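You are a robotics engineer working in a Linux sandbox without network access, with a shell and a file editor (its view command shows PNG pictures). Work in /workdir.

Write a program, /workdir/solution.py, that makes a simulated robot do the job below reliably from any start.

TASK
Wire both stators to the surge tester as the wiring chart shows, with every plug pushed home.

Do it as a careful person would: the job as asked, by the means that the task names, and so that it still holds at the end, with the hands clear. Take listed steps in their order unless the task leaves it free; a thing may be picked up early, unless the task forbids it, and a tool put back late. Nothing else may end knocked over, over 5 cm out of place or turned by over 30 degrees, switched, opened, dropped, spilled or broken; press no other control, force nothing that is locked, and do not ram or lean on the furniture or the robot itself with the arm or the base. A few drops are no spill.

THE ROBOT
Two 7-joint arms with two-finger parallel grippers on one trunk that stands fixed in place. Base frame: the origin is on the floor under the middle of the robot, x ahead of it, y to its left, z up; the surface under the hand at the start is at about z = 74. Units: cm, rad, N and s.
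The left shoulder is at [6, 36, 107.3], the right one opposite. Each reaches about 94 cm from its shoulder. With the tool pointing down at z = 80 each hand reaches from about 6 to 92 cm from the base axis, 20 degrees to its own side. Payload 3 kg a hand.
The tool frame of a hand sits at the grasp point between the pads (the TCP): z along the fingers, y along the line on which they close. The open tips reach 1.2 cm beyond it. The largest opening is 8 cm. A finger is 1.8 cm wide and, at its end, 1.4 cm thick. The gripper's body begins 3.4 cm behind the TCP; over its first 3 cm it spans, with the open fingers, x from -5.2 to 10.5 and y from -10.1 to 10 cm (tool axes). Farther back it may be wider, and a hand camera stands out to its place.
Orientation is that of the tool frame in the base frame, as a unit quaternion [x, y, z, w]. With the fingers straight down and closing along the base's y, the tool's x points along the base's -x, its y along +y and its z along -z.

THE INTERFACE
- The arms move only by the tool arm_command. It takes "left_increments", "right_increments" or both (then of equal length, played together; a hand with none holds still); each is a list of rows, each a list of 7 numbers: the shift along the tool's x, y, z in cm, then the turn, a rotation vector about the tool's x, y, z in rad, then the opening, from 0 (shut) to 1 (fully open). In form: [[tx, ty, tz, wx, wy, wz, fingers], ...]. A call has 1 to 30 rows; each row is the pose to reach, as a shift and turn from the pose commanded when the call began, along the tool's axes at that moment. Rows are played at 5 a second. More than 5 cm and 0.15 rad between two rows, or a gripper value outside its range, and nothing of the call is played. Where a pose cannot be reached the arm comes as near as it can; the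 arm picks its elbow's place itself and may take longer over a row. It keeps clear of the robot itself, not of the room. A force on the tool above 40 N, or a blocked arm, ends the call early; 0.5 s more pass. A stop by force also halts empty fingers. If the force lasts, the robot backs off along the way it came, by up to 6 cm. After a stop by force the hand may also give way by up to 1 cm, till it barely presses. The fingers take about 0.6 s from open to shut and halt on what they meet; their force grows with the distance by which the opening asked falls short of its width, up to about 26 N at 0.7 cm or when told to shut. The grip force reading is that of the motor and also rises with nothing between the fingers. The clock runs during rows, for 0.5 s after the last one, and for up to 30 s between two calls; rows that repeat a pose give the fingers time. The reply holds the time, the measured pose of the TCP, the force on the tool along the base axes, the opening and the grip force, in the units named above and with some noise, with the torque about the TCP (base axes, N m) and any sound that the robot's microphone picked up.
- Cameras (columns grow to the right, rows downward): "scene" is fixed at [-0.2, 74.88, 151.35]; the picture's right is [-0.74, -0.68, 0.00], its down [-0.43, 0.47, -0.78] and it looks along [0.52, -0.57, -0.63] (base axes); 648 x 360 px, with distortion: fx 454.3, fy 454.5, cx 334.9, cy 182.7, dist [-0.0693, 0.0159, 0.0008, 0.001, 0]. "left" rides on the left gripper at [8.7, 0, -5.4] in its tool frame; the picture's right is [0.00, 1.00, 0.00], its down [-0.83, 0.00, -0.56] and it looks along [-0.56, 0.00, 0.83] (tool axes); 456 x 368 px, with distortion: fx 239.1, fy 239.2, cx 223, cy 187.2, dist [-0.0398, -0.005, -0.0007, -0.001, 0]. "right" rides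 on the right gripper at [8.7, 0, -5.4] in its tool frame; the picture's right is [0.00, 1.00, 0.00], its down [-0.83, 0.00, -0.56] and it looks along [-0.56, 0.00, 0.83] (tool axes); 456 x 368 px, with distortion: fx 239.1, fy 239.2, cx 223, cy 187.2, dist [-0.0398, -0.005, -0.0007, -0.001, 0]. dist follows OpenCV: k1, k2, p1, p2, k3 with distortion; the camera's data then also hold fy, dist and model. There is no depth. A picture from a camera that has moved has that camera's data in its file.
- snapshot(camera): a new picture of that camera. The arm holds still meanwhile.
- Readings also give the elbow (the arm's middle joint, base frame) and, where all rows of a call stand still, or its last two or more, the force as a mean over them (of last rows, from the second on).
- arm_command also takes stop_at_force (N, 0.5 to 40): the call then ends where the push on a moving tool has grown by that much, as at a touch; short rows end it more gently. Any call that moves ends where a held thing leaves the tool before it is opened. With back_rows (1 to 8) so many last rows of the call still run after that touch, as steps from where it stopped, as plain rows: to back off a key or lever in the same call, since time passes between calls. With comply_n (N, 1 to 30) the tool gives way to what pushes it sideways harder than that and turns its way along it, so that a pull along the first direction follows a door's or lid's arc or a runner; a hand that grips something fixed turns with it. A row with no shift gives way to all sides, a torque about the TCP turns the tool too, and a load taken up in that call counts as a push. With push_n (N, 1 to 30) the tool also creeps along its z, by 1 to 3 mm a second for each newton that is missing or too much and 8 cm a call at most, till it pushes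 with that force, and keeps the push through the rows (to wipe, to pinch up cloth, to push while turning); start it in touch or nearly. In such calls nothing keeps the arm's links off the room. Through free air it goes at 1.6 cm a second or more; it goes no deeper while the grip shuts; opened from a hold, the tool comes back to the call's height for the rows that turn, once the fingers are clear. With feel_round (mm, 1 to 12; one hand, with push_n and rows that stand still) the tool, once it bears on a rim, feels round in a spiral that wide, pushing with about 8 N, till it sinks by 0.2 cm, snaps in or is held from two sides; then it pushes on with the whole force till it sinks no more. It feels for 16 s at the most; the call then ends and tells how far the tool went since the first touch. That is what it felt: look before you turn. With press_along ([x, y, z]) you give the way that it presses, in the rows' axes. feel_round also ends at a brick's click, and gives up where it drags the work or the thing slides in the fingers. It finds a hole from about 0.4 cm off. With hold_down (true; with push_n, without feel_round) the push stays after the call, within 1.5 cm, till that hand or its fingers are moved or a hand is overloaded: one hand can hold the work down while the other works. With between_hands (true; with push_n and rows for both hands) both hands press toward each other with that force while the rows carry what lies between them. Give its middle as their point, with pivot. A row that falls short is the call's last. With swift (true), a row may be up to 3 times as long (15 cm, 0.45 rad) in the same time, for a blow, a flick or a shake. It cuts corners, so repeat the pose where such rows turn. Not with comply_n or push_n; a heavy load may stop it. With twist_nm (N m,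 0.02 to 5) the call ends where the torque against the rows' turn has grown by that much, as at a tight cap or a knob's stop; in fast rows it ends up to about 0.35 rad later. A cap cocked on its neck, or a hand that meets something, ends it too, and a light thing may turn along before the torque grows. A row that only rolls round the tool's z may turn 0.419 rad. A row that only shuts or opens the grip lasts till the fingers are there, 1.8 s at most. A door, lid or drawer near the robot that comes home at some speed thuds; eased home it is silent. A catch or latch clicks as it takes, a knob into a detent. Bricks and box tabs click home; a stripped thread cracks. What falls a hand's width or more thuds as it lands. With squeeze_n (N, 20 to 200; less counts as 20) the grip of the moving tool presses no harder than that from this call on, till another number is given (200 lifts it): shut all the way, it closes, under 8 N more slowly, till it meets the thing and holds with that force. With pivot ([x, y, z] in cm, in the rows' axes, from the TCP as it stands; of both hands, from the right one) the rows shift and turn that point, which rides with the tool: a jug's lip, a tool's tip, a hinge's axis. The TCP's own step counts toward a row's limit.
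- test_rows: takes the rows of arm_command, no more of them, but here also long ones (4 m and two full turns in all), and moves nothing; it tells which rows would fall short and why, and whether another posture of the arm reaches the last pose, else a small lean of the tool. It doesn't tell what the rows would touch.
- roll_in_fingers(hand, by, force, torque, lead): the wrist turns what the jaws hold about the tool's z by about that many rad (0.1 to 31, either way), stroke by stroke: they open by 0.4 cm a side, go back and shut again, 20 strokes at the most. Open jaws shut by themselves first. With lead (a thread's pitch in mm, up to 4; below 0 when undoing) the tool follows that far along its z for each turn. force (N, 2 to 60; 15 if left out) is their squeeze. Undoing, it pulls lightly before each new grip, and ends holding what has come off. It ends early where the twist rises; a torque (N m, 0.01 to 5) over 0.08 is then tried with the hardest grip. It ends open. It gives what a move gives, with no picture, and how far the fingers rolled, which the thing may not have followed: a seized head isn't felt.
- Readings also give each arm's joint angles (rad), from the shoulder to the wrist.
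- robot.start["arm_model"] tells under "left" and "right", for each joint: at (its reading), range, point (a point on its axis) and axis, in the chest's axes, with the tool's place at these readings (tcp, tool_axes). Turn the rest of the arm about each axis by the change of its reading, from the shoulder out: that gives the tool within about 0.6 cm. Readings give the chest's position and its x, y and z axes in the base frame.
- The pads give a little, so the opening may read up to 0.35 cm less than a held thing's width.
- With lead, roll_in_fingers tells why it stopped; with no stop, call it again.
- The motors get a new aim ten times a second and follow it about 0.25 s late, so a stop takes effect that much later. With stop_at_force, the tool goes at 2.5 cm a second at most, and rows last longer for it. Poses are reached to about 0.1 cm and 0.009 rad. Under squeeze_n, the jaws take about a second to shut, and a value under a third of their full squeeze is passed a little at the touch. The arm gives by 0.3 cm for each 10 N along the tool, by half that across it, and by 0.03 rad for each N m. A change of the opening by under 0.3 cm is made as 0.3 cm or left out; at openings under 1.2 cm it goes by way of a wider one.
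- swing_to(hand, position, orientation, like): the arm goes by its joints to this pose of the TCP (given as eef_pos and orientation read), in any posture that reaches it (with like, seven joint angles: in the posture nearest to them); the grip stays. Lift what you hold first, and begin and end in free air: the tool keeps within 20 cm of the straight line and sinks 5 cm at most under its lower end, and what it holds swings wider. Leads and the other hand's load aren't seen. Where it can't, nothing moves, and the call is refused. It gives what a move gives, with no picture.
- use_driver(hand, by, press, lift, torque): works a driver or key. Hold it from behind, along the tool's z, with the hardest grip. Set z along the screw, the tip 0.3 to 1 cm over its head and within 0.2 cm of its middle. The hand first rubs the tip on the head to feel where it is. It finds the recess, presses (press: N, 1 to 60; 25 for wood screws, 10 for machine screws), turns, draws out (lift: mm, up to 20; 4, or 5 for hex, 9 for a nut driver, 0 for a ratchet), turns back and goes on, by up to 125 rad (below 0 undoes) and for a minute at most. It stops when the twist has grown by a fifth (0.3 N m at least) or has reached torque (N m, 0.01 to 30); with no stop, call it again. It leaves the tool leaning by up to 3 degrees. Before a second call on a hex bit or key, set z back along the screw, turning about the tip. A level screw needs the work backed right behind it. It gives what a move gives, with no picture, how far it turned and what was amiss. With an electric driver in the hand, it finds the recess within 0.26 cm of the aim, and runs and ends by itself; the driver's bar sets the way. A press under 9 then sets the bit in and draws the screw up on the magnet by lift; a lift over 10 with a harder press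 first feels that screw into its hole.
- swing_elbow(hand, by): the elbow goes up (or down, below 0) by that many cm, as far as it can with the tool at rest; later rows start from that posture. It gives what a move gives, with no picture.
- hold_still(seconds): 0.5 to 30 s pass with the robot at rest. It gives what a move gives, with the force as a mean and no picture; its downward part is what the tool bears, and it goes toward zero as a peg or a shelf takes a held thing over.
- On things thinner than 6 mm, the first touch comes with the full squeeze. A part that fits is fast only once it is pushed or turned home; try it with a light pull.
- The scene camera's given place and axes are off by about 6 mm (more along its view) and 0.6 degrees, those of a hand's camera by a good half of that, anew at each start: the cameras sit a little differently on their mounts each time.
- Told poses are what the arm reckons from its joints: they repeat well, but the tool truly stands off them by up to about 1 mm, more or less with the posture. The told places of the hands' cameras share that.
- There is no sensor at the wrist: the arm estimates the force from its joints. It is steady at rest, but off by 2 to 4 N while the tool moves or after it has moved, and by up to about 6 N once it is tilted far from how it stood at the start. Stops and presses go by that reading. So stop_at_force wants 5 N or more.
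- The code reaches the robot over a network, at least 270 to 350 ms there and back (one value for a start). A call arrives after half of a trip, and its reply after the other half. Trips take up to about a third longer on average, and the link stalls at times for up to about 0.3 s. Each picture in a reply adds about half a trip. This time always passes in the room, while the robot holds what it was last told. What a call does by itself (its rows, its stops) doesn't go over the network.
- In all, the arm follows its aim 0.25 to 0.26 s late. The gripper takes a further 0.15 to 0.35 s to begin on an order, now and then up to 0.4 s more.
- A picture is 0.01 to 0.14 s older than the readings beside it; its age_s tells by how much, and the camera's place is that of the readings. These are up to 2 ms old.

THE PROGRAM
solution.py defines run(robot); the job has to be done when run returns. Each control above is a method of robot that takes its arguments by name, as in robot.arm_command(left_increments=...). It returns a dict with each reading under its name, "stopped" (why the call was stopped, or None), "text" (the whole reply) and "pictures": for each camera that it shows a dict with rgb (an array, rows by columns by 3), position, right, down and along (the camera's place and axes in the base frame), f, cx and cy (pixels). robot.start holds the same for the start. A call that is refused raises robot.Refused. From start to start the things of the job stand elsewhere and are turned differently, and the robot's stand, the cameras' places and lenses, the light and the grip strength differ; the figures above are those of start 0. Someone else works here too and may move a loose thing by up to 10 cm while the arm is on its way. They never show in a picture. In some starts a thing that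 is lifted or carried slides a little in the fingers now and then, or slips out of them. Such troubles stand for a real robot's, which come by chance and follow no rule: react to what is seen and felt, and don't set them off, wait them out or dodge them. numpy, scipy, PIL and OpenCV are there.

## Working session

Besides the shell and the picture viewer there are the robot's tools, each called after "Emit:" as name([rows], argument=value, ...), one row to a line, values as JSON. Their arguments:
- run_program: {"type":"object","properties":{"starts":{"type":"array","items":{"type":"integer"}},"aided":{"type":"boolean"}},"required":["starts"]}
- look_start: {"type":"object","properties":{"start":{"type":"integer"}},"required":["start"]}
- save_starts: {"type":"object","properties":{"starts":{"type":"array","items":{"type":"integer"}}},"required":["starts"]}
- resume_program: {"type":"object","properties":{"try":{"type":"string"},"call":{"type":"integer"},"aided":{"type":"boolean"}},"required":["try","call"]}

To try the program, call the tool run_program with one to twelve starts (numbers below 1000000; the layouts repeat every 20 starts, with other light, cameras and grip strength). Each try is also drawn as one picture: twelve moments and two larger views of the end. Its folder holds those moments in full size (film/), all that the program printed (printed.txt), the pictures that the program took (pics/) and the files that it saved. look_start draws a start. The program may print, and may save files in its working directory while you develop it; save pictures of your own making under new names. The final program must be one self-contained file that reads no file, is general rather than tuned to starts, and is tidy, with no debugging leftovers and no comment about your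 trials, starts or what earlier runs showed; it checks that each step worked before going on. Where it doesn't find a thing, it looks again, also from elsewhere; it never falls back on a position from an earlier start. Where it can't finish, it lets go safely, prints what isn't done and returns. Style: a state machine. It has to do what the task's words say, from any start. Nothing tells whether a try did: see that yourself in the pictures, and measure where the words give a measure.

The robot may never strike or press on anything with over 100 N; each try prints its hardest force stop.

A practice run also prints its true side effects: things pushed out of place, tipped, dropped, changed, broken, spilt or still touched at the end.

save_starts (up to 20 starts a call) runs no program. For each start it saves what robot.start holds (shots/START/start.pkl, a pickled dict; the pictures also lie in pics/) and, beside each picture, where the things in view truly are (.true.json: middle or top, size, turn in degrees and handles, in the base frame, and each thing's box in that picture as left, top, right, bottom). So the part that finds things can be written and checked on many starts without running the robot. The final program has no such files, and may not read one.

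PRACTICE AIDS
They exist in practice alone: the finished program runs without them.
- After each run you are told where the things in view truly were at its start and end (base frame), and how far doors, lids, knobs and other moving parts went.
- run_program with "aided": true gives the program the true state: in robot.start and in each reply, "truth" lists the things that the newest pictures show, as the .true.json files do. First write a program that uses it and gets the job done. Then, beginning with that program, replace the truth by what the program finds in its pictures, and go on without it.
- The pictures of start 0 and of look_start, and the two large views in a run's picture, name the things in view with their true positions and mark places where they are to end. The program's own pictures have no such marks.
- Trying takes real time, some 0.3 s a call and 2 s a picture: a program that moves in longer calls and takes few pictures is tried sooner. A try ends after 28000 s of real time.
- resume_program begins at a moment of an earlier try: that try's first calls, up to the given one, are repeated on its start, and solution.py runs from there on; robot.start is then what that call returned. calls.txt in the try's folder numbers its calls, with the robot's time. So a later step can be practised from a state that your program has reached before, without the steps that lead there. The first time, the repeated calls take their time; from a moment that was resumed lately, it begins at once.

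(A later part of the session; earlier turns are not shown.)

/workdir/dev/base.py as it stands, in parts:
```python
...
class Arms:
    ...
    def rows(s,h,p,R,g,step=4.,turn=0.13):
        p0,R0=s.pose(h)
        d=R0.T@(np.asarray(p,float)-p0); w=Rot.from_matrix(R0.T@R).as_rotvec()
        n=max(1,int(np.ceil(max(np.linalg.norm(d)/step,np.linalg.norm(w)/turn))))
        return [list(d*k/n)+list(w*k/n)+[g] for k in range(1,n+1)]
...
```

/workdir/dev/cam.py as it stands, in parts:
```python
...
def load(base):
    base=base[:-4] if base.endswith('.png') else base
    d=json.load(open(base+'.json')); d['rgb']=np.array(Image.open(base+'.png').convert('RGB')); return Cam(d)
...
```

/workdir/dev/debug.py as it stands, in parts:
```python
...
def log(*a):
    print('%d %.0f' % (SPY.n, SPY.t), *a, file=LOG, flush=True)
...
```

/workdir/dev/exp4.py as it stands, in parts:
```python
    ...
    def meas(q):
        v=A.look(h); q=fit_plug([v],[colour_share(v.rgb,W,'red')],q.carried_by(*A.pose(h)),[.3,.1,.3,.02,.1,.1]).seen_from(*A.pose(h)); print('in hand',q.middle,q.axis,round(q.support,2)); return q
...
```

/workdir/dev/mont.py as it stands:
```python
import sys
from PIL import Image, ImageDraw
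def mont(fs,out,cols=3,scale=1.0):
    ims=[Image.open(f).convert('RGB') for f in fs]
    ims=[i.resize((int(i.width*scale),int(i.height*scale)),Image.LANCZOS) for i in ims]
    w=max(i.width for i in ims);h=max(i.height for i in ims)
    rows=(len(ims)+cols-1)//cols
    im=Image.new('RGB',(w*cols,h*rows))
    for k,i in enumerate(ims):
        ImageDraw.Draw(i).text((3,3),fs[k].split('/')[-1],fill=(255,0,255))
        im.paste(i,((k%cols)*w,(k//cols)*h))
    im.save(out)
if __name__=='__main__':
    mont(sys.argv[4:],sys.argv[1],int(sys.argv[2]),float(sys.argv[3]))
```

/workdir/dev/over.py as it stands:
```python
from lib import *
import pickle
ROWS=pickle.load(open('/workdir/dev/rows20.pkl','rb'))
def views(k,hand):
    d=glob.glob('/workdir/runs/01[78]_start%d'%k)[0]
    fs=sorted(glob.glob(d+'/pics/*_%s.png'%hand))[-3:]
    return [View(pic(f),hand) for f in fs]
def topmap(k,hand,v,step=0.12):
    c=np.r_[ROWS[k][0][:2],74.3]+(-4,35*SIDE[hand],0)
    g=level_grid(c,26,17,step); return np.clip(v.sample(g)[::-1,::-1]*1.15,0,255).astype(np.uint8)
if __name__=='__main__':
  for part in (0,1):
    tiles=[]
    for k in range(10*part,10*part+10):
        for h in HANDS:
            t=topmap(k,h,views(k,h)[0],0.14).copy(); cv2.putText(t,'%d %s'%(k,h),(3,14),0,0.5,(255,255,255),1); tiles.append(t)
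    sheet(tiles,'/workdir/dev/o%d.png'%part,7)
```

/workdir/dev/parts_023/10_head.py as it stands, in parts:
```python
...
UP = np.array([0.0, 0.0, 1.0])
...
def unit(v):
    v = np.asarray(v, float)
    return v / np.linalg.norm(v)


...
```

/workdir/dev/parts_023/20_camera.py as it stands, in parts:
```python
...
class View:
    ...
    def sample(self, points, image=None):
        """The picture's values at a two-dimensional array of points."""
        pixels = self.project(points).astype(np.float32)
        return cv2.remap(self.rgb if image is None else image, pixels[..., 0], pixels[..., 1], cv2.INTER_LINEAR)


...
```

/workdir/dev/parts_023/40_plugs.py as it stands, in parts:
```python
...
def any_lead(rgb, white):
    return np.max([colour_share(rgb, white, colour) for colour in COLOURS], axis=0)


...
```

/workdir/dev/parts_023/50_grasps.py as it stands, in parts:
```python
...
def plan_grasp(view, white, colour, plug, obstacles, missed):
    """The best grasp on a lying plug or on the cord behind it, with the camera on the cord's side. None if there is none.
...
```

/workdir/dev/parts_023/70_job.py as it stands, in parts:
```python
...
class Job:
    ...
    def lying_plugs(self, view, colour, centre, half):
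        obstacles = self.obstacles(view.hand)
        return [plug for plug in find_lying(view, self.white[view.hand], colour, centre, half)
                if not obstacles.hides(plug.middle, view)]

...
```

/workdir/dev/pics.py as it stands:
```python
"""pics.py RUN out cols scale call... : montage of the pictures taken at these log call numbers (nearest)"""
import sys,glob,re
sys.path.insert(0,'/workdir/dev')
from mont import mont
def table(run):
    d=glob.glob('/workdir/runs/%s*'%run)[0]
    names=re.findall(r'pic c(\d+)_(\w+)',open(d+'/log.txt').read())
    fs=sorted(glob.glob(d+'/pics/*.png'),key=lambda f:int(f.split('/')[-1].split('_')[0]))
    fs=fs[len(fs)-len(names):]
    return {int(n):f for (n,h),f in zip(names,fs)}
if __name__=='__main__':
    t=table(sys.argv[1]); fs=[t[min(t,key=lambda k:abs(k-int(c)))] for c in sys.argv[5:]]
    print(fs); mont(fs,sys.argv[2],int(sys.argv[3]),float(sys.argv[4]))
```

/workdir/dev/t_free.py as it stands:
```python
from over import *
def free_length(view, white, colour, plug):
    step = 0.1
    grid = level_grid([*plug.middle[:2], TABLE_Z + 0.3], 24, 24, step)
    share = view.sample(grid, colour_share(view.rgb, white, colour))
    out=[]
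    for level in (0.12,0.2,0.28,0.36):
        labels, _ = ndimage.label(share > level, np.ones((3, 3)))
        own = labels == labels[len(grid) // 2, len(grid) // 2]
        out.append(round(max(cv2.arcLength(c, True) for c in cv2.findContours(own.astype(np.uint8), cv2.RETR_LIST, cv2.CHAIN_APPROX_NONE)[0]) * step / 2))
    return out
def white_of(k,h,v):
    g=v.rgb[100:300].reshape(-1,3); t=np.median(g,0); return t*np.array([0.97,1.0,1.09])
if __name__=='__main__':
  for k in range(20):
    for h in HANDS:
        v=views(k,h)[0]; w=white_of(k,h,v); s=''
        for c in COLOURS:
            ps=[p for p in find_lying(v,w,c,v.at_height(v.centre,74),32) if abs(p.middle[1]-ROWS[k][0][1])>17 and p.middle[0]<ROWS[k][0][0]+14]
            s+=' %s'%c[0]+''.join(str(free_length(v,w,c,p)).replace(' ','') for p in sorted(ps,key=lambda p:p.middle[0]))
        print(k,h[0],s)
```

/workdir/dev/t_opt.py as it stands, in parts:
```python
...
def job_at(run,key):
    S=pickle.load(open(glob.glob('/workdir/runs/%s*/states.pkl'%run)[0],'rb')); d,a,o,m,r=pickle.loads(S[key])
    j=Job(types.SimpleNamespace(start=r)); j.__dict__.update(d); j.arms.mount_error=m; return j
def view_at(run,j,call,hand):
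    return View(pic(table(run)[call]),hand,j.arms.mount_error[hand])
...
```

View /workdir/dev/m.png

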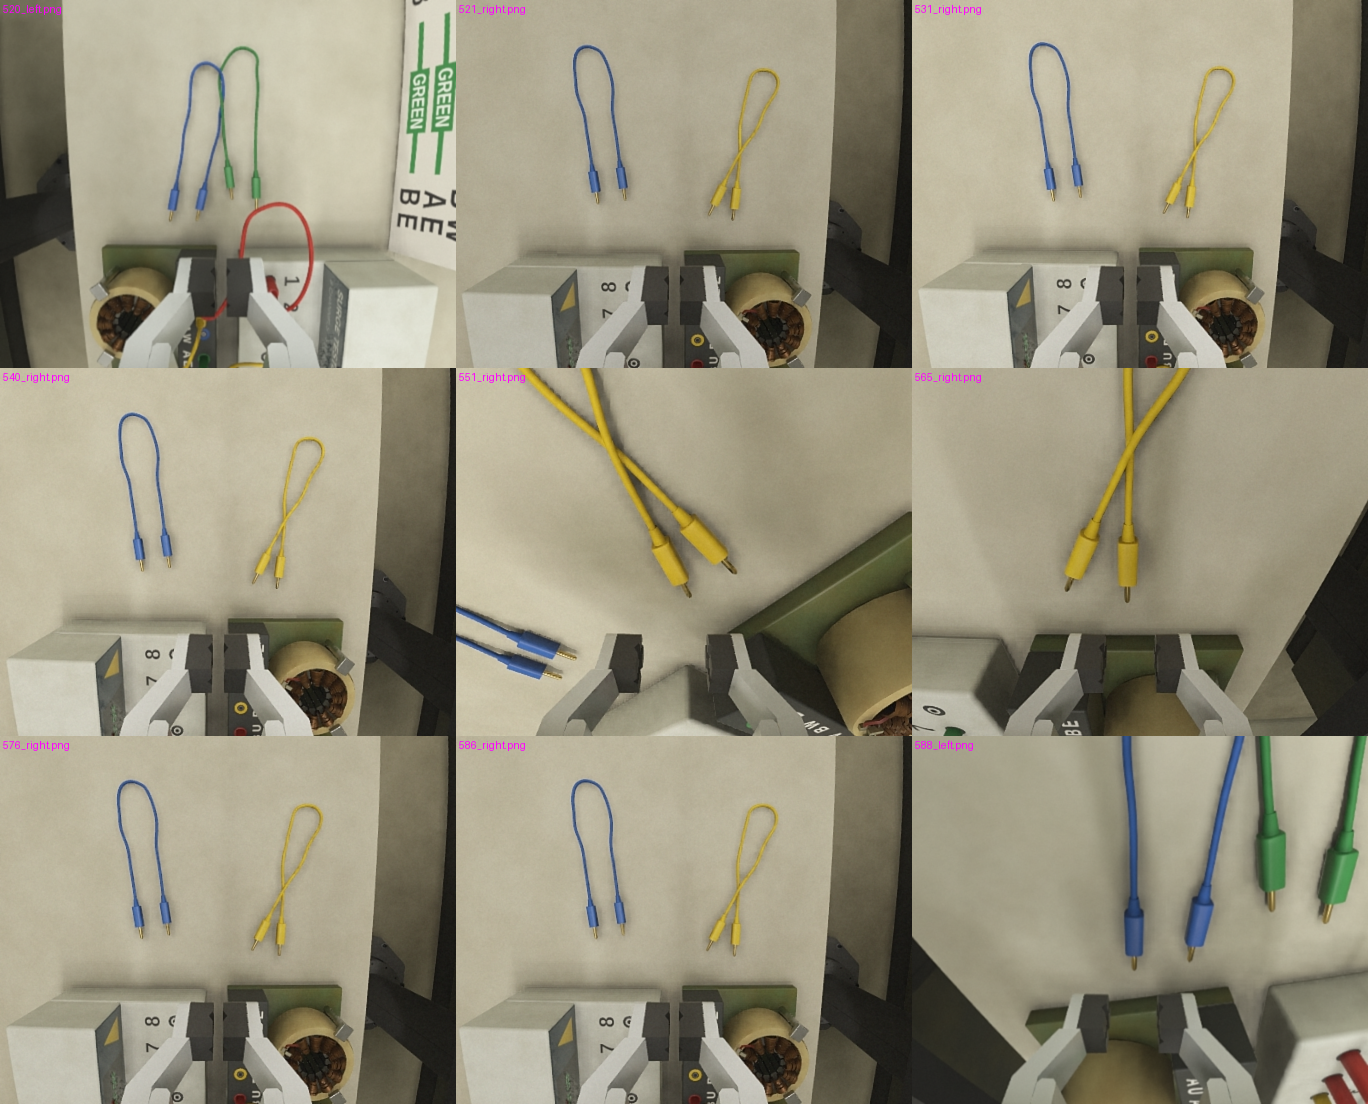

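```bash
cd /workdir/dev; awk '$1>=412 && $1<=492' ../runs/023_start50/log.txt | grep -v -E "unwound|free (left)|waited|pic c" | cut -c1-130; awk '$1>=790 && $1<=880' ../runs/023_start55/log.txt | grep -E "STATE|FAIL|grip|located|held" | cut -c1-130
```

```text
414 848    grip left 0 -> 1.08 39.1 [57.28 22.98 75.42] F [-0.4  0.8  1.7]
414 848 STATE hang_up (3, 5, 'yellow')
416 856 STATE take_hanging (3, 5, 'yellow')
418 859    hanging [58.61  7.91 99.82] ax[ 0.01  0.16 -0.99] s0.95 ('centre', array([58.61,  7.97, 99.42]), None)
420 861    hanging [59.94  4.41 99.31] ax[ 0.06  0.04 -1.  ] s0.96 ('centre', array([59.96,  4.42, 98.91]), None)
422 863    hanging [59.62  5.21 99.4 ] ax[ 0.05  0.07 -1.  ] s0.96 ('centre', array([59.64,  5.24, 99.  ]), None)
424 866    hanging [57.01  2.5  99.36] ax[ 0.02 -0.   -1.  ] s0.97 ('centre', array([57.02,  2.5 , 98.96]), None)
426 869    hanging [58.58  1.35 99.13] ax[ 0.01 -0.06 -1.  ] s0.97 ('centre', array([58.58,  1.33, 98.73]), None)
428 872    hanging [58.64  1.57 99.07] ax[ 0.01 -0.06 -1.  ] s0.97 ('centre', array([58.64,  1.55, 98.68]), None)
430 876    hanging [58.68  1.58 99.05] ax[-0.   -0.06 -1.  ] s0.98 ('centre', array([58.68,  1.55, 98.65]), None)
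432 878    hanging [58.52  1.48 99.25] ax[ 0.01 -0.06 -1.  ] s0.93 ('centre', array([58.53,  1.45, 98.85]), None)
432 878    located [58.6   1.55 99.15] ax[ 0.01 -0.07 -1.  ] s0.92 ('centre', array([58.6 ,  1.52, 98.75]), 'tilt 4', None)
434 882    hanging [58.74  1.94 99.24] ax[ 0.02 -0.05 -1.  ] s0.70 ('centre', array([58.74,  1.92, 98.84]), None)
435 884    grip right 0 -> 1.12 39.2 [ 58.26   0.6  100.08] F [ 0.3  0.2 -0.3]
436 884    held right [-0.03 -0.08  1.02] ax[-0.4  -0.01  0.92] s0.76 w 1.12  ('centre', array([58.71,  0.69, 98.75]), 'tilt 3', N
436 884 STATE take_stock (3, 5, 'yellow')
437 886 STATE hand_over (3, 5, 'yellow')
440 898    grip left 7 -> 7.01 0.0 [ 52.97   3.98 104.61] F [-1.   1.1  3.9]
440 898 STATE take_hanging (3, 5, 'yellow')
442 899    hanging [ 59.94   1.69 102.33] ax[-0.    0.4  -0.92] s0.96 ('centre', array([ 59.94,   1.85, 101.97]), None)
444 901    hanging [ 59.13   2.15 102.4 ] ax[ 0.02  0.38 -0.92] s0.96 ('centre', array([ 59.14,   2.3 , 102.03]), None)
446 904    hanging [ 58.97   2.25 102.36] ax[ 0.    0.39 -0.92] s0.95 ('centre', array([ 58.97,   2.41, 102.  ]), None)
448 906    hanging [ 59.09   2.2  102.16] ax[-0.07  0.39 -0.92] s0.96 ('centre', array([ 59.07,   2.36, 101.79]), None)
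448 906    located [ 59.07   2.23 102.26] ax[-0.07  0.41 -0.91] s0.85 ('centre', array([ 59.04,   2.4 , 101.9 ]), 'tilt 25', None)
451 912    hanging [ 62.45  -0.89 101.52] ax[ 0.3   0.32 -0.9 ] s0.98 ('centre', array([ 62.57,  -0.77, 101.16]), None)
453 914    hanging [ 62.51  -1.05 101.52] ax[ 0.27  0.35 -0.9 ] s0.99 ('centre', array([ 62.62,  -0.91, 101.16]), None)
455 916    hanging [ 61.97  -0.88 102.05] ax[ 0.31  0.32 -0.9 ] s0.95 ('centre', array([ 62.09,  -0.75, 101.7 ]), None)
455 916    located [ 62.02  -0.93 101.99] ax[ 0.3   0.34 -0.89] s0.90 ('centre', array([ 62.13,  -0.79, 101.63]), 'tilt 27', None)
456 920    SHORT left [-1.56  6.95 -0.72] 12 deg goal [ 62.13  -0.34 102.54] [-2.424, -0.414, 2.742, 1.663, -2.587, -0.574, -0.651
457 921    SHORT left [-10.71 -16.89  -8.69] 11 deg goal [ 71.41  23.45 110.54] [-2.478, -0.419, 2.82, 1.635, -2.674, -0.579, -0.5
460 929    hanging [ 62.19  -1.18 102.09] ax[ 0.33  0.33 -0.88] s0.77 ('centre', array([ 62.32,  -1.05, 101.74]), None)
462 933    grip left 0 -> 1.12 38.9 [ 62.31  -0.62 102.53] F [-1.2  2.   2. ]
463 933    held left [0.67 0.01 0.96] ax[-0.46 -0.02  0.89] s0.86 w 1.12  ('centre', array([ 63.01,  -1.31, 101.53]), 'tilt 3', No
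464 935    grip left 7 -> 7.04 0.0 [ 62.31  -0.62 102.53] F [-1.2  2.   2. ]
466 936    hanging [ 63.02  -1.89 101.87] ax[ 0.28  0.26 -0.92] s0.82 ('centre', array([ 63.13,  -1.78, 101.5 ]), None)
468 940    grip left 0 -> 1.08 39.7 [ 63.19  -1.27 102.86] F [-0.9  2.8  2.5]
469 940    held left [0.63 0.05 1.35] ax[-0.52  0.    0.85] s0.77 w 1.08  ('centre', array([ 63.92,  -2.05, 101.49]), 'tilt 8', No
470 942    grip left 7 -> 7.04 0.1 [ 63.19  -1.27 102.86] F [-0.9  2.8  2.5]
472 944    hanging [ 63.6   -3.25 101.67] ax[ 0.32  0.18 -0.93] s0.78 ('centre', array([ 63.72,  -3.18, 101.3 ]), None)
474 947    grip left 0 -> 1.08 38.9 [ 63.71  -2.62 102.88] F [-1.2  1.5  1.3]
475 947    held left [0.42 0.02 1.55] ax[-0.38 -0.01  0.93] s0.70 w 1.08  ('centre', array([ 64.43,  -3.34, 101.23]), 'tilt 2', No
476 949    grip left 7 -> 6.97 0.1 [ 63.71  -2.61 102.88] F [-1.2  1.4  1.2]
478 953    FAILURE the hanging plug could not be gripped
478 953 STATE take_hanging (3, 5, 'yellow') 1 1
480 956    hanging [ 61.8   -1.22 101.66] ax[ 0.31  0.17 -0.94] s0.94 ('centre', array([ 61.92,  -1.15, 101.28]), None)
482 958    hanging [ 61.93  -1.22 101.46] ax[ 0.27  0.19 -0.94] s0.95 ('centre', array([ 62.04,  -1.14, 101.08]), None)
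484 960    hanging [ 61.79  -1.16 101.57] ax[ 0.24  0.21 -0.95] s0.94 ('centre', array([ 61.88,  -1.07, 101.19]), None)
484 960    located [ 61.84  -1.21 101.53] ax[ 0.23  0.21 -0.95] s0.81 ('centre', array([ 61.93,  -1.12, 101.15]), 'tilt 18', None)
486 965    hanging [ 63.78  -1.28 101.74] ax[ 0.23  0.26 -0.94] s0.95 ('centre', array([ 63.87,  -1.17, 101.36]), None)
488 969    grip left 0 -> 1.15 39.3 [ 62.52  -0.86 102.35] F [-0.8 -1.5  0.7]
489 969    held left [-0.02  0.03  0.59] ax[-0.43  0.01  0.9 ] s0.81 w 1.15  ('centre', array([ 62.94,  -0.53, 101.53]), 'tilt 19'
489 969 STATE take_stock (3, 5, 'yellow')
490 970 STATE bring_down (3, 5, 'yellow')
492 978 STATE plug_in (3, 5, 'yellow')
790 1630 STATE take_stock None
791 1632 STATE choose_lead None
797 1644 STATE pick_up (3, 5, 'yellow') right back 1 cost 5.5 [ 53.81 -46.91  75.2 ] z [ 0.  0. -1.]
799 1651    FAILURE a lead could not be picked up
799 1651 STATE choose_lead (3, 5, 'yellow')
806 1660 STATE pick_up (3, 5, 'yellow') right back 0 cost 5.6 [ 57.11 -34.56  75.56] z [ 0.16  0.14 -0.98]
811 1674    grip right 0 -> 1.09 28.8 [ 57.21 -34.5   75.6 ] F [0.4 0.1 1.3]
811 1674 STATE hang_up (3, 5, 'yellow')
813 1684 STATE take_hanging (3, 5, 'yellow')
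819 1691    located [58.52 -3.74 98.67] ax[-0.02 -0.02 -1.  ] s0.78 ('centre', array([58.51, -3.75, 98.27]), 'tilt 2', None)
823 1699    grip left 0 -> 1.15 29.4 [58.35 -2.4  99.62] F [-0.5 -0.8 -1.5]
824 1699    held left [ 0.04 -0.08  1.  ] ax[-0.47 -0.01  0.88] s0.70 w 1.15  ('centre', array([58.75, -2.24, 98.33]), 'tilt 4', N
824 1699 STATE take_stock (3, 5, 'yellow')
825 1701 STATE hand_over (3, 5, 'yellow')
828 1713    grip right 7 -> 7.01 0.0 [ 53.02  -3.99 104.57] F [ 0.  -0.9  2.4]
828 1713 STATE take_hanging (3, 5, 'yellow')
836 1722    located [ 58.81  -2.69 101.83] ax[-0.18 -0.45 -0.88] s0.82 ('centre', array([ 58.74,  -2.87, 101.47]), 'tilt 29', None
840 1730    grip right 0 -> 1.12 29.0 [ 58.76  -3.2  102.33] F [ 0.  -1.1  1.4]
841 1730    held right [0.97 0.05 0.93] ax[-0.46  0.01  0.89] s0.57 w 1.12  ('centre', array([ 59.94,  -3.56, 101.48]), 'tilt 4', 
842 1732    grip right 7 -> 6.98 0.0 [ 58.76  -3.21 102.33] F [-0.1 -1.2  1.4]
845 1736    grip right 0 -> 1.09 29.0 [ 59.71  -3.45 102.85] F [-2.   0.3  0.9]
846 1736    held right None w 1.09  None
847 1739    grip right 7 -> 7.01 0.1 [ 59.71  -3.45 102.86] F [-2.   0.3  1. ]
848 1741    FAILURE the hanging plug could not be gripped
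848 1741 STATE take_hanging (3, 5, 'yellow') 1 0
854 1749    located [ 58.93  -2.42 101.45] ax[-0.16 -0.37 -0.91] s0.82 ('centre', array([ 58.87,  -2.57, 101.08]), 'tilt 24', None
858 1757    grip right 0 -> 1.12 28.8 [ 58.86  -2.92 102.14] F [-1.6  0.3  0.4]
859 1757    held right [0.66 0.04 0.92] ax[-0.51  0.01  0.86] s0.54 w 1.12  ('centre', array([ 59.75,  -3.19, 101.17]), 'tilt 7', 
860 1759    grip right 7 -> 6.98 0.0 [ 58.86  -2.92 102.14] F [-1.7  0.3  0.5]
864 1764    grip right 0 -> 1.09 29.1 [ 59.91  -2.8  102.46] F [-1.7 -0.8  2.1]
865 1764    held right None w 1.09  None
866 1767    grip right 7 -> 6.98 0.1 [ 59.91  -2.79 102.46] F [-1.7 -0.7  2. ]
867 1769    FAILURE the hanging plug could not be gripped
867 1769 STATE take_hanging (3, 5, 'yellow') 2 0
873 1777    located [ 58.96  -2.3  101.39] ax[-0.16 -0.37 -0.92] s0.84 ('centre', array([ 58.9 ,  -2.45, 101.03]), 'tilt 23', None
877 1785    grip right 0 -> 1.12 28.8 [ 58.87  -2.9  102.12] F [-1.5  0.   1.9]
878 1785    held right [0.17 0.04 1.01] ax[-0.44 -0.01  0.9 ] s0.59 w 1.12  ('centre', array([ 59.4 ,  -3.07, 100.87]), 'tilt 2', 
878 1785 STATE take_stock (3, 5, 'yellow')
879 1786 STATE bring_down (3, 5, 'yellow')
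```

```bash
cd /workdir/dev; python3 pics.py 023_start55 m.png 3 0.9 471 524 799; python3 pics.py 023_start50 m2.png 3 0.9 418 422 426 430 433 438;  python3 -c "
from PIL import Image
a,b=Image.open('m.png'),Image.open('m2.png'); o=Image.new('RGB',(a.width,a.height+b.height)); o.paste(a,(0,0)); o.paste(b,(0,a.height)); o.save('m.png')"
```

```text
['/workdir/runs/023_start55/pics/524_right.png', '/workdir/runs/023_start55/pics/578_right.png', '/workdir/runs/023_start55/pics/862_right.png']
['/workdir/runs/023_start50/pics/469_right.png', '/workdir/runs/023_start50/pics/473_right.png', '/workdir/runs/023_start50/pics/477_right.png', '/workdir/runs/023_start50/pics/481_right.png', '/workdir/runs/023_start50/pics/483_right.png', '/workdir/runs/023_start50/pics/487_right.png']
```

View /workdir/dev/m.png

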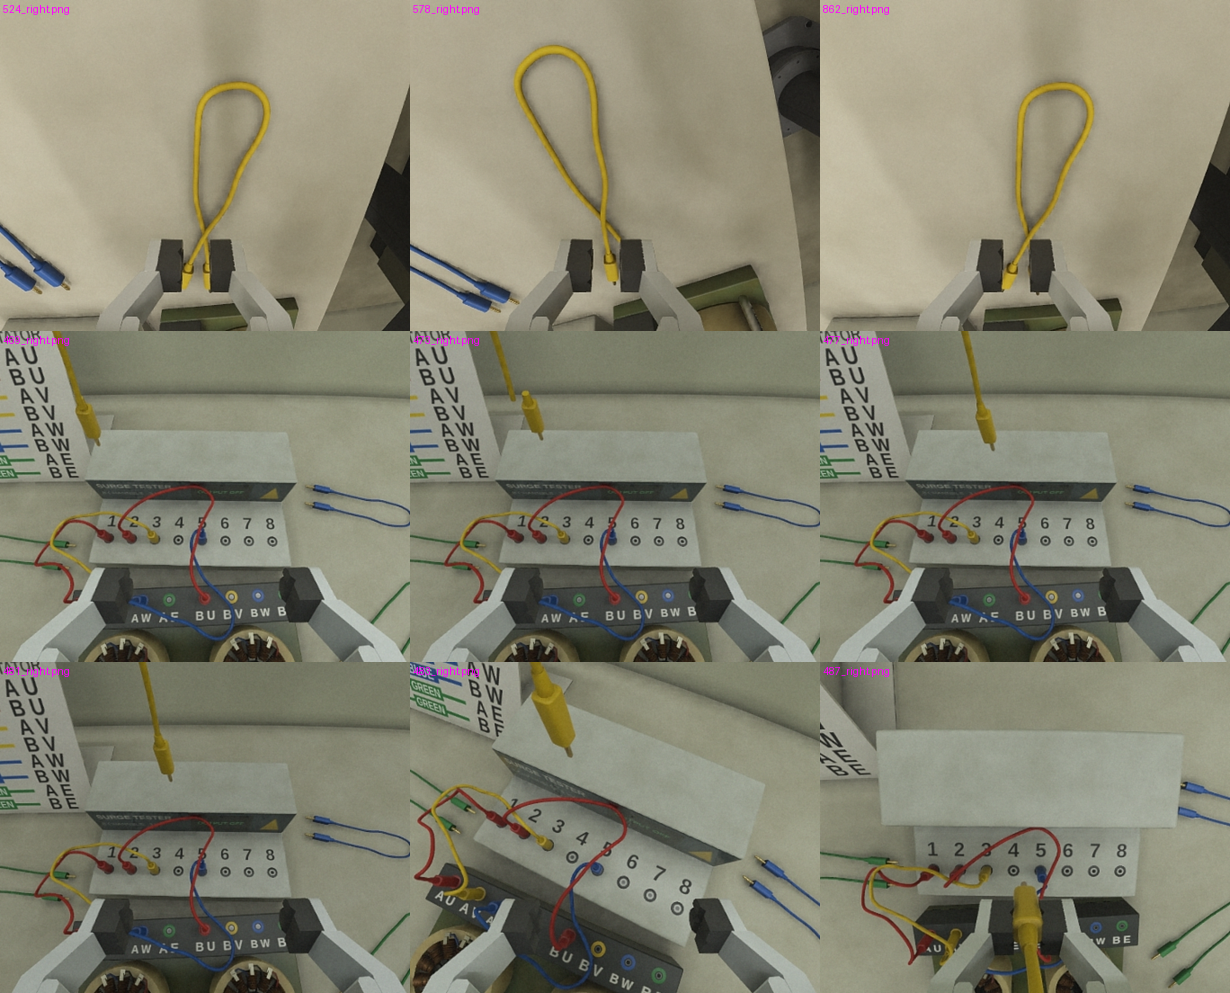

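```bash
cd /workdir/dev; f(){ awk -v a=$2 -v b=$3 '$1>=a && $1<=b' ../runs/023_start$1/log.txt | grep -v -E "pic c|waited" | cut -c1-150 | sed 's/None$//; s/(.centre.*//'; echo; }; f 55 303 385; f 45 250 312
```

```text
304 617 STATE take_stock (2, 1, 'yellow')
305 619 STATE plug_in (2, 1, 'yellow')
307 621    row fixture [1, 3, 5, 6] [ 0.02 -0.    0.   -0.03]
309 624    row fixture [1, 2] [-0.02 -0.01  0.   -0.02]
309 624    cords left ('fixture', 1) [60.34  0.08 79.93] 236 nearest 1.20
311 629    feel left [-0.  -0.  -2.4] True at [59.39 -1.05 84.07] F [-1.2 -1.6  1.1] tip [-0.45 -1.12  0.02] 
312 629    held left [ 0.12 -0.05  1.06] ax[-0.39  0.01  0.92] s0.71 w 1.12 pinned 
313 631    touched True [ 0.02 -0.    0.97] ax[-0.5   0.01  0.87] s0.00
318 645    swept 2
320 648    feel left [-0.  -0.  -1.9] True at [59.78  0.01 84.09] F [ 1.  -1.8  0.9] tip [-0.06 -0.05  0.02] 
321 650    press 12  tip [-0.02 -0.07  0.01] F [-1.1  0.4 12.1] 
322 652    INSERT (2, 1, 'yellow') miss [0. 0. 0.] depth -0.01 False F [ 0.9 -1.2  1.6] 
325 655    row fixture [1, 2, 3] [-0.03 -0.    0.   -0.12]
325 655    cords left ('fixture', 1) [60.33  0.08 79.93] 243 nearest 1.20
327 661    feel left [-0.  -0.  -2.4] True at [59.28 -1.14 84.08] F [ 1.  -0.8  1.1] tip [-0.55 -1.21  0.01] 
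328 661    held left [ 0.08 -0.07  1.04] ax[-0.39  0.    0.92] s0.72 w 1.12 pinned 
329 662    touched True [ 0.01 -0.    0.98] ax[-0.5   0.01  0.87] s0.00
335 677    swept 2
337 681    feel left [-0.  -0.  -1.9] True at [59.79  0.06 84.1 ] F [-0.8 -0.5  1.3] tip [-0.04 -0.01  0.02] 
338 683    press 12  tip [-0.01  0.01  0.01] F [-2.6  2.2 12. ] 
339 684    INSERT (2, 1, 'yellow') miss [0. 0. 0.] depth -0.01 False F [-0.6 -0.5  1.5] 
342 687    row fixture [1, 2, 3] [ 0.    0.03  0.   -0.04]
342 687    cords left ('fixture', 1) [60.34  0.1  79.93] 251 nearest 1.17
344 692    feel left [-0.  -0.  -2.4] True at [59.38 -0.97 84.09] F [-0.4 -1.4  1.2] tip [-0.47 -1.09  0.01] 
345 692    held left [ 0.07 -0.04  1.05] ax[-0.39  0.    0.92] s0.72 w 1.12 pinned 
346 694    touched True [ 0.07 -0.04  1.05] ax[-0.39  0.    0.92] s0.72
354 712    swept 2
356 716    feel left [-0.  -0.  -1.9] True at [59.65  0.15 84.16] F [-0.9 -0.1  2.7] tip [-0.2   0.09 -0.01] 
357 718    press 12  tip [-0.19  0.09 -0.01] F [-2.   1.7 12.1] 
358 719    INSERT (2, 1, 'yellow') miss [-0.22  0.    0.  ] depth 0.01 False F [ 0.  -0.7  1.5] 
361 722    row fixture [1, 2] [ 0.   -0.02  0.    0.07]
361 722    cords left ('fixture', 1) [60.33  0.08 79.93] 104 nearest 1.80
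363 728    feel left [-0.  -0.  -2.4] True at [58.86 -0.77 84.14] F [ 0.  -2.1  1.8] tip [-0.98 -0.8  -0.03] 
364 728    held left [ 0.15 -0.01  1.05] ax[-0.38 -0.    0.92] s0.79 w 1.12 pinned 
365 730    touched True [ 0.15 -0.01  1.05] ax[-0.38 -0.    0.92] s0.79
367 735    feel left [-0.  -0.  -1.9] True at [59.99  0.04 83.38] F [ 1.5 -1.1 -1.2] tip [ 0.2  -0.03 -0.76] 
368 737    press 12  tip [ 0.24 -0.05 -1.09] F [ 0.9 -0.6  9.2] 
369 739    press 23  tip [ 0.21 -0.03 -1.32] F [-0.2  0.  21.6] 
370 744    heard snap
370 744    press 23 rock tip [ 0.12 -0.04 -1.79] F [-3.5  1.8 22.2] 
371 746    press 23  tip [ 0.12 -0.04 -1.79] F [-0.3  0.6 23.6] 
372 748    INSERT (2, 1, 'yellow') miss [0.22 0.   0.  ] depth 1.79 True F [ 3.7 -4.3  4.7] 
373 750    grip left 2.4 -> 2.43 0.1 [59.87  0.06 82.37] F [ 1.3 -0.9  2.8]
373 750 STATE withdraw 
375 763 STATE take_stock 
376 764 STATE choose_lead 
378 773    unwound left [0.78, 0.051, -0.367, 1.993, -0.442, 1.332, -1.005] True
379 776    unwound right [0.017, -0.094, 0.016, 2.19, -0.545, 1.127, -1.278] True
382 778    free left green 28 {'blue'} [67.63 15.22 74.69] 0.87
382 778    free left green 17 {'blue'} [63.83 16.74 74.67] 0.95
382 778    free left blue 30 {'green'} [55.81 13.51 74.63] 0.97
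382 778    free left blue 16 {'green'} [59.81 13.57 74.63] 0.96
382 778    free right green 19 {'yellow'} [ 46.57 -39.21  74.7 ] 0.86
382 778    free right green 29 {'yellow'} [ 50.28 -36.96  74.7 ] 0.88
382 778    free right yellow 14 {'green'} [ 55.09 -34.69  74.6 ] 0.97
382 778    free right yellow 20 {'green'} [ 59.32 -34.84  74.59] 0.98
382 778 STATE pick_up (6, 3, 'green') right back 0 cost 0.0 [ 50.37 -37.25  75.4 ] z [ 0.  0. -1.]

251 515 STATE plug_in (2, 1, 'yellow')
253 518    row tester [2, 3, 4, 5, 6, 7] [ 0.04 -0.01  0.   -0.02]
255 520    row tester [3, 4, 5, 6] [-0.02  0.02  0.    0.04]
255 520    cords right ('tester', 2) [68.73  5.12 79.07] 209 nearest 1.20
257 526    feel right [-0.  -0.  -2.4] True at [69.8   5.08 83.53] F [-1.9  1.7  0.5] tip [ 1.31 -0.09 -0.21] 
258 526    held right [-0.26  0.08  1.22] ax[-0.49  0.01  0.87] s0.59 w 1.12 pinned 
259 528    touched True [-0.42  0.05  1.11] ax[-0.54  0.01  0.84] s0.00
265 542    swept 2
267 546    feel right [-0.  -0.  -1.9] True at [68.46  5.15 83.53] F [-1.7  0.6 -0.4] tip [-0.03 -0.02 -0.  ] 
268 548    press 12  tip [ 0.    0.   -0.01] F [-4.2 -1.8 11.8] 
269 549    INSERT (2, 1, 'yellow') miss [0. 0. 0.] depth 0.01 False F [-2.5  0.1  5.1] 
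272 553    row tester [3, 4, 5] [-0.   -0.01  0.   -0.01]
272 553    cords right ('tester', 2) [68.72  5.11 79.07] 212 nearest 1.20
274 558    feel right [-0.  -0.  -2.4] True at [69.86  5.11 83.54] F [-1.6 -0.3  1.3] tip [ 1.4  -0.07  0.01] 
275 558    held right [-0.32  0.04  1.19] ax[-0.51  0.01  0.86] s0.53 w 1.12 pinned 
276 560    touched True [-0.43  0.05  1.12] ax[-0.54  0.01  0.84] s0.00
282 574    swept 2
286 581    feel right [-0.  -0.  -1.9] True at [68.53  5.19 83.54] F [-0.7  0.6  1.7] tip [ 0.05  0.03 -0.  ] 
287 583    press 12  tip [ 0.05  0.03 -0.  ] F [-1.8  0.1 11.8] 
288 584    INSERT (2, 1, 'yellow') miss [0. 0. 0.] depth 0.00 False F [-0.1  1.9  3.5] 
291 588    row tester [3, 4, 5] [-0.    0.01  0.    0.  ]
291 588    cords right ('tester', 2) [68.72  5.12 79.07] 229 nearest 1.10
293 593    feel right [-0.  -0.  -2.4] True at [69.79  5.14 83.52] F [-0.7  0.8  0.1] tip [ 1.32 -0.03 -0.02] 
294 593    held right [-0.24  0.1   1.22] ax[-0.49  0.01  0.87] s0.51 w 1.12 pinned 
295 595    touched True [-0.41  0.05  1.1 ] ax[-0.54  0.01  0.84] s0.00
300 608    swept 2
304 615    feel right [-0.  -0.  -1.9] True at [68.2   5.1  82.62] F [-1.4  1.4 -3.5] tip [-0.29 -0.05 -0.9 ] 
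305 617    press 12  tip [-0.22 -0.01 -1.17] F [-1.4 -0.9 12.4] 
306 620    heard snap
306 620    press 23  tip [-0.1  -0.01 -1.81] F [ 0.3 -1.6 22.5] 
307 622    press 23  tip [-0.09  0.   -1.81] F [ 0.1 -1.5 22.6] 
308 624    INSERT (2, 1, 'yellow') miss [-0.22  0.    0.  ] depth 1.81 True F [1.9 2.  8.8] 
309 625    grip right 2.4 -> 2.42 0.1 [68.34  5.14 81.73] F [-0.5  0.4  1. ]
309 625 STATE withdraw (2, 1, 'yellow')
311 639 STATE take_stock (2, 1, 'yellow')
312 640 STATE plug_in (2, 1, 'yellow')
```

```bash
cd /workdir/dev; cat > t_tip.py <<'E'
import re,glob,numpy as np
F=np.array([0.9,0,0.44]); rows=[]
def tip(m,a): return (np.array(m.split(),float)+3.3*np.array(a.split(),float))@F
for d in sorted(glob.glob('/workdir/runs/02[0-9]*/log.txt')+glob.glob('/workdir/runs/01[6-9]*/log.txt')):
    prior={}; meas=None
    for l in open(d):
        m=re.search(r"held (\w+) \[(.*?)\] ax\[(.*?)\] s([\d.]+) w [\d.]+ (pinned)?",l)
        if m:
            if m[5]: meas=(m[1],tip(m[2],m[3]),float(m[4]),prior.get(m[1]))
            else: prior[m[1]]=tip(m[2],m[3])
        if 'held' in l and 'None w' in l and 'pinned' in l: meas=None
        m=re.search(r"touched True \[(.*?)\] ax\[(.*?)\]",l)
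        if m: used=tip(m[1],m[2])
        m=re.search(r"press 23.*?tip \[(.*?)\]",l)
        if m: off=float(m[1].split()[0])
        if 'INSERT' in l and 'True' in l and meas and meas[3] is not None:
            rows.append((meas[2],meas[1]-used+off,meas[3]-used+off,meas[1]-meas[3]))
r=np.array(rows); print(len(r))
for lo,hi in ((.45,.5),(.5,.55),(.55,.6),(.6,.66),(.66,.72),(.72,.8),(.8,1)):
    s=r[(r[:,0]>=lo)&(r[:,0]<hi)]
    if len(s): print(lo,len(s),'meas mean %.2f sd %.2f max %.2f | prior mean %.2f sd %.2f max %.2f'%(s[:,1].mean(),s[:,1].std(),abs(s[:,1]).max(),s[:,2].mean(),s[:,2].std(),abs(s[:,2]).max()))
print(np.round(r[(abs(r[:,3])>0.3)&(r[:,0]<0.73)],2))
E
python3 t_tip.py
```

```text
Traceback (most recent call last):
  File "/workdir/dev/t_tip.py", line 17, in <module>
    rows.append((meas[2],meas[1]-used+off,meas[3]-used+off,meas[1]-meas[3]))
                                 ^^^^
NameError: name 'used' is not defined
```

```bash
cd /workdir/dev; sed -i "s/prior={}; meas=None/prior={}; meas=None; used=None/; s/and meas and meas\[3\] is not None:/and meas and meas[3] is not None and used is not None:/" t_tip.py; python3 t_tip.py
```

```text
117
0.45 2 meas mean 0.06 sd 0.03 max 0.09 | prior mean 0.02 sd 0.03 max 0.05
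0.5 14 meas mean 0.17 sd 0.17 max 0.60 | prior mean 0.07 sd 0.07 max 0.16
0.55 18 meas mean 0.04 sd 0.23 max 0.85 | prior mean 0.11 sd 0.08 max 0.25
0.6 9 meas mean 0.04 sd 0.14 max 0.35 | prior mean 0.11 sd 0.10 max 0.25
0.66 15 meas mean 0.01 sd 0.23 max 0.85 | prior mean 0.05 sd 0.08 max 0.15
0.72 35 meas mean 0.09 sd 0.03 max 0.20 | prior mean 0.05 sd 0.13 max 0.46
0.8 24 meas mean 0.09 sd 0.02 max 0.13 | prior mean 0.05 sd 0.09 max 0.28
[[ 0.61 -0.35  0.14 -0.48]
 [ 0.52  0.47  0.14  0.33]
 [ 0.7  -0.85  0.06 -0.91]
 [ 0.57 -0.85 -0.01 -0.85]
 [ 0.51  0.31 -0.11  0.42]
 [ 0.51  0.6   0.05  0.55]]
```

```bash
cd /workdir/dev; f(){ awk -v a=$2 -v b=$3 '$1>=a && $1<=b' ../runs/023_start$1/log.txt | grep -v -E "waited" | cut -c1-150 | sed 's/None$//; s/(.centre.*//'; echo; }; f 45 700 792 | grep -v -E "row |unwound|touched"; python3 pics.py 023_start45 m.png 3 1.0 705 708 722 738 758 787
```

```text
700 1425    pic c700_left
700 1425    cords left ('fixture', 3) [60.41  2.5  79.91] 747 nearest 0.10
702 1430    feel left [-0.  -0.  -2.4] True at [59.31  1.43 84.63] F [-0.5  0.4  0.9] tip [-0.5  -1.1   0.18] 
703 1430    pic c703_left
703 1430    held left [-0.24  0.02  1.49] ax[-0.48 -0.01  0.88] s0.62 w 1.12 pinned 
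711 1447    swept 2
713 1452    feel left [-0.  -0.  -1.9] True at [59.84  2.5  83.92] F [-0.4  0.  -2.7] tip [-0.06 -0.01 -0.71] 
714 1454    press 12  tip [-0.01 -0.02 -1.26] F [-1.4  0.8 11.1] 
715 1456    press 23  tip [ 0.    0.03 -1.52] F [-1.9  1.6 20.2] 
716 1461    press 23 rock tip [ 0.02  0.02 -1.63] F [ 0.7  1.7 21.6] 
717 1465    press 23 rock tip [ 0.04  0.02 -1.71] F [-2.   1.2 22.4] 
718 1468    press 23  tip [ 0.04  0.02 -1.71] F [-2.2  1.2 22.7] 
719 1469    INSERT (6, 3, 'green') miss [0. 0. 0.] depth 1.71 False F [ 1.  -2.3  6.2] 
722 1473    pic c722_left
722 1473    cords left ('fixture', 3) [60.41  2.5  79.91] 853 nearest 0.32
724 1478    feel left [-0.  -0.  -2.4] True at [59.36  3.55 84.52] F [-1.  -0.7 -0.6] tip [-0.54  1.01 -0.1 ] 
725 1478    pic c725_left
725 1478    held left [-0.1   0.06  1.46] ax[-0.38  0.01  0.92] s0.53 w 1.12 pinned 
731 1494    swept 2.5
733 1498    feel left [-0.  -0.  -1.9] True at [59.93  2.58 84.5 ] F [-0.9 -0.9 -2.6] tip [ 0.03  0.02 -0.02] 
734 1500    press 12  tip [ 0.05 -0.06 -0.05] F [-1.7  0.8 13. ] 
735 1501    INSERT (6, 3, 'green') miss [0. 0. 0.] depth 0.05 False F [-3.  -1.5 -0.2] 
738 1504    pic c738_left
738 1504    cords left ('fixture', 3) [60.41  2.5  79.91] 827 nearest 0.45
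740 1509    feel left [-0.  -0.  -2.4] True at [59.34  3.6  84.51] F [-0.9 -0.2  0.3] tip [-0.6   1.07 -0.02] 
741 1509    pic c741_left
741 1509    held left [-0.15  0.01  1.4 ] ax[-0.45 -0.01  0.89] s0.58 w 1.12 pinned 
747 1525    swept 2.5
749 1530    feel left [-0.  -0.  -1.9] False at [59.95  2.53 83.45] F [ 0.3 -0.1  3.2] tip [ 0.05  0.01 -1.07] 
750 1532    press 12  tip [ 0.07  0.02 -1.3 ] F [ 0.   2.3 10.9] 
751 1534    press 23  tip [ 0.06 -0.01 -1.55] F [-3.2  2.9 24.2] 
752 1539    press 23 rock tip [ 0.06 -0.   -1.68] F [-2.6  1.3 21.1] 
753 1543    press 23 rock tip [ 0.05 -0.   -1.73] F [-2.4  3.3 21.5] 
754 1545    press 23  tip [ 0.01 -0.   -1.73] F [-0.7  1.3 21.9] 
755 1547    INSERT (6, 3, 'green') miss [0. 0. 0.] depth 1.73 False F [ 0.6 -2.3  4.6] 
758 1550    pic c758_left
758 1550    cords left ('fixture', 3) [60.41  2.5  79.91] 803 nearest 0.42
760 1556    feel left [-0.  -0.  -2.4] True at [58.79  3.28 84.39] F [-0.3 -1.  -0.6] tip [-1.1   0.74 -0.13] 
761 1556    pic c761_left
761 1556    held left [-0.03  0.05  1.32] ax[-0.41  0.01  0.91] s0.64 w 1.12 pinned 
767 1573    swept 3.5
770 1579    feel left [-0.  -0.  -1.9] True at [59.99  2.52 83.65] F [-0.3  1.1 -3.2] tip [ 0.08 -0.04 -0.77] 
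771 1581    press 12  tip [ 0.1  -0.02 -1.33] F [-0.9  1.3 12.2] 
772 1584    press 23  tip [ 0.12 -0.05 -1.65] F [-3.8  2.7 22.5] 
773 1588    heard snap
773 1588    press 23 rock tip [ 0.12 -0.06 -1.88] F [-1.4  0.6 21.5] 
774 1590    press 23  tip [ 0.12 -0.07 -1.88] F [-1.6  0.8 23.4] 
775 1592    INSERT (6, 3, 'green') miss [0. 0. 0.] depth 1.88 True F [ 2.5 -2.9  4.8] 
776 1594    grip left 2.4 -> 2.38 0.0 [59.89  2.44 82.62] F [-1.  -1.5  1.1]
776 1594 STATE withdraw 
778 1607 STATE take_stock 
779 1609 STATE choose_lead 
784 1619    pic c784_left
785 1619    pic c785_right
785 1619    free left green 42 {'red'} [69.22 24.58 74.63] 0.74
785 1619    free left green 42 {'red'} [67.38 25.67 74.64] 0.88
785 1619 STATE pick_up (7, 7, 'green') left back 1 cost 2.5 [73.67 34.06 75.2 ] z [ 0.  0. -1.]
787 1624    pic c787_left
790 1631    grip left 0 -> 1.02 28.3 [69.06 24.16 76.43] F [-0.7 -0.5  0.2]
790 1631 STATE hang_up (7, 7, 'green')
792 1640 STATE take_hanging (7, 7, 'green')

['/workdir/runs/023_start45/pics/763_left.png', '/workdir/runs/023_start45/pics/763_left.png', '/workdir/runs/023_start45/pics/783_left.png', '/workdir/runs/023_start45/pics/799_left.png', '/workdir/runs/023_start45/pics/820_left.png', '/workdir/runs/023_start45/pics/850_left.png']
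```

View /workdir/dev/m.png

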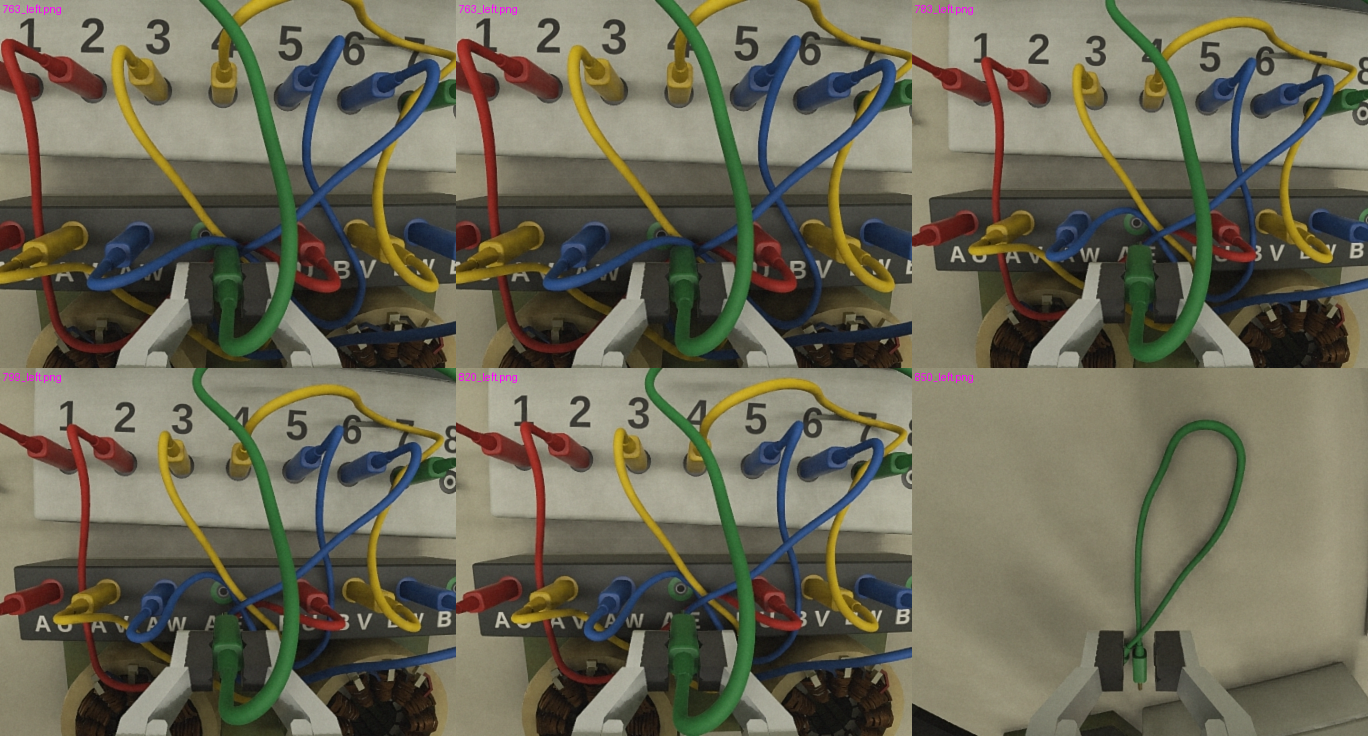

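```bash
cd /workdir/dev; cat > t_crowd.py <<'E'
from t_opt import *
import re
def unpack(x):
    if isinstance(x, dict) and '_cls' in x:
        o = object.__new__(globals()[x['_cls']]); o.__dict__.update({k: unpack(v) for k, v in x.items() if k != '_cls'}); return o
    return {k: unpack(v) for k, v in x.items()} if isinstance(x, dict) else tuple(map(unpack, x)) if isinstance(x, tuple) else x
for run in sys.argv[1:]:
    d=glob.glob('/workdir/runs/%s*'%run)[0]; S=pickle.load(open(d+'/states.pkl','rb')); L=open(d+'/log.txt').read()
    for key in S:
        if key[1]!='pick_up': continue
        j=job_at(run,key); pl=unpack(pickle.loads(S[key])[1])[0]; v=view_at(run,j,key[0]+2,pl.hand)
        ps=j.lying_plugs(v,j.colour,pl.plug.middle,4); p=min(ps,key=lambda p:np.linalg.norm(p.middle-pl.plug.middle),default=None)
        g=p and j.plan_grasp(v,j.colour,p)
        out=re.search(r'\n%d \d+ +grip \w+ 0 -> (\S+) \S+ \[(.*?)\]'%(key[0]+5),L)
        s=''
        if g:
            leads=np.maximum(any_lead(v.rgb,j.white[pl.hand])-0.25,0); pos,ax=g.pose; way=-unit(ax[:,0]*[1,1,0]); pt=pos*[1,1,0]+0.7*ax[:,2]*[1,1,0]+74.6*UP
            al,ac=np.meshgrid(np.linspace(-1.1,1.1,17),np.linspace(g.opening/2-.1,g.opening/2+1.5,8))
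            s='cord %d cost %.1f crowd %.3f'%(g.on_cord,g.cost,max(v.sample(pt+al[...,None]*way+sd*ac[...,None]*np.cross(UP,way),leads).mean() for sd in (1,-1)))
        if pl.cost>0.6 or (g and g.cost>0.6): print(run,key[0],j.colour,'planned',int(pl.on_cord),'%.1f'%pl.cost,'|',s,'|',out and (out[1],out[2].split()[-1]))
E
python3 t_crowd.py 023_start45 023_start50 023_start51 023_start55
```

```text
023_start45 785 green planned 1 2.5 | cord 0 cost 0.3 crowd 0.024 | ('1.02', '76.43')
023_start50 120 red planned 1 2.3 | cord 1 cost 2.3 crowd 0.000 | ('0.25', '75.22')
023_start50 305 red planned 0 1.4 | cord 0 cost 1.9 crowd 0.020 | ('1.08', '75.62')
023_start50 409 yellow planned 0 1.2 | cord 0 cost 0.3 crowd 0.002 | ('1.08', '75.42')
023_start55 469 yellow planned 1 2.5 |  | None
023_start55 478 yellow planned 1 2.6 | cord 1 cost 4.6 crowd 0.055 | None
023_start55 487 yellow planned 1 3.8 |  | None
023_start55 496 yellow planned 0 4.2 | cord 0 cost 6.4 crowd 0.155 | ('0.0', '76.44')
023_start55 509 yellow planned 0 2.2 | cord 0 cost 3.0 crowd 0.086 | ('0.0', '76.46')
023_start55 522 yellow planned 1 3.6 | cord 0 cost 0.8 crowd 0.004 | None
023_start55 797 yellow planned 1 5.5 | cord 0 cost 0.9 crowd 0.014 | None
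023_start55 806 yellow planned 0 5.6 | cord 0 cost 8.4 crowd 0.124 | ('1.09', '75.6')
```

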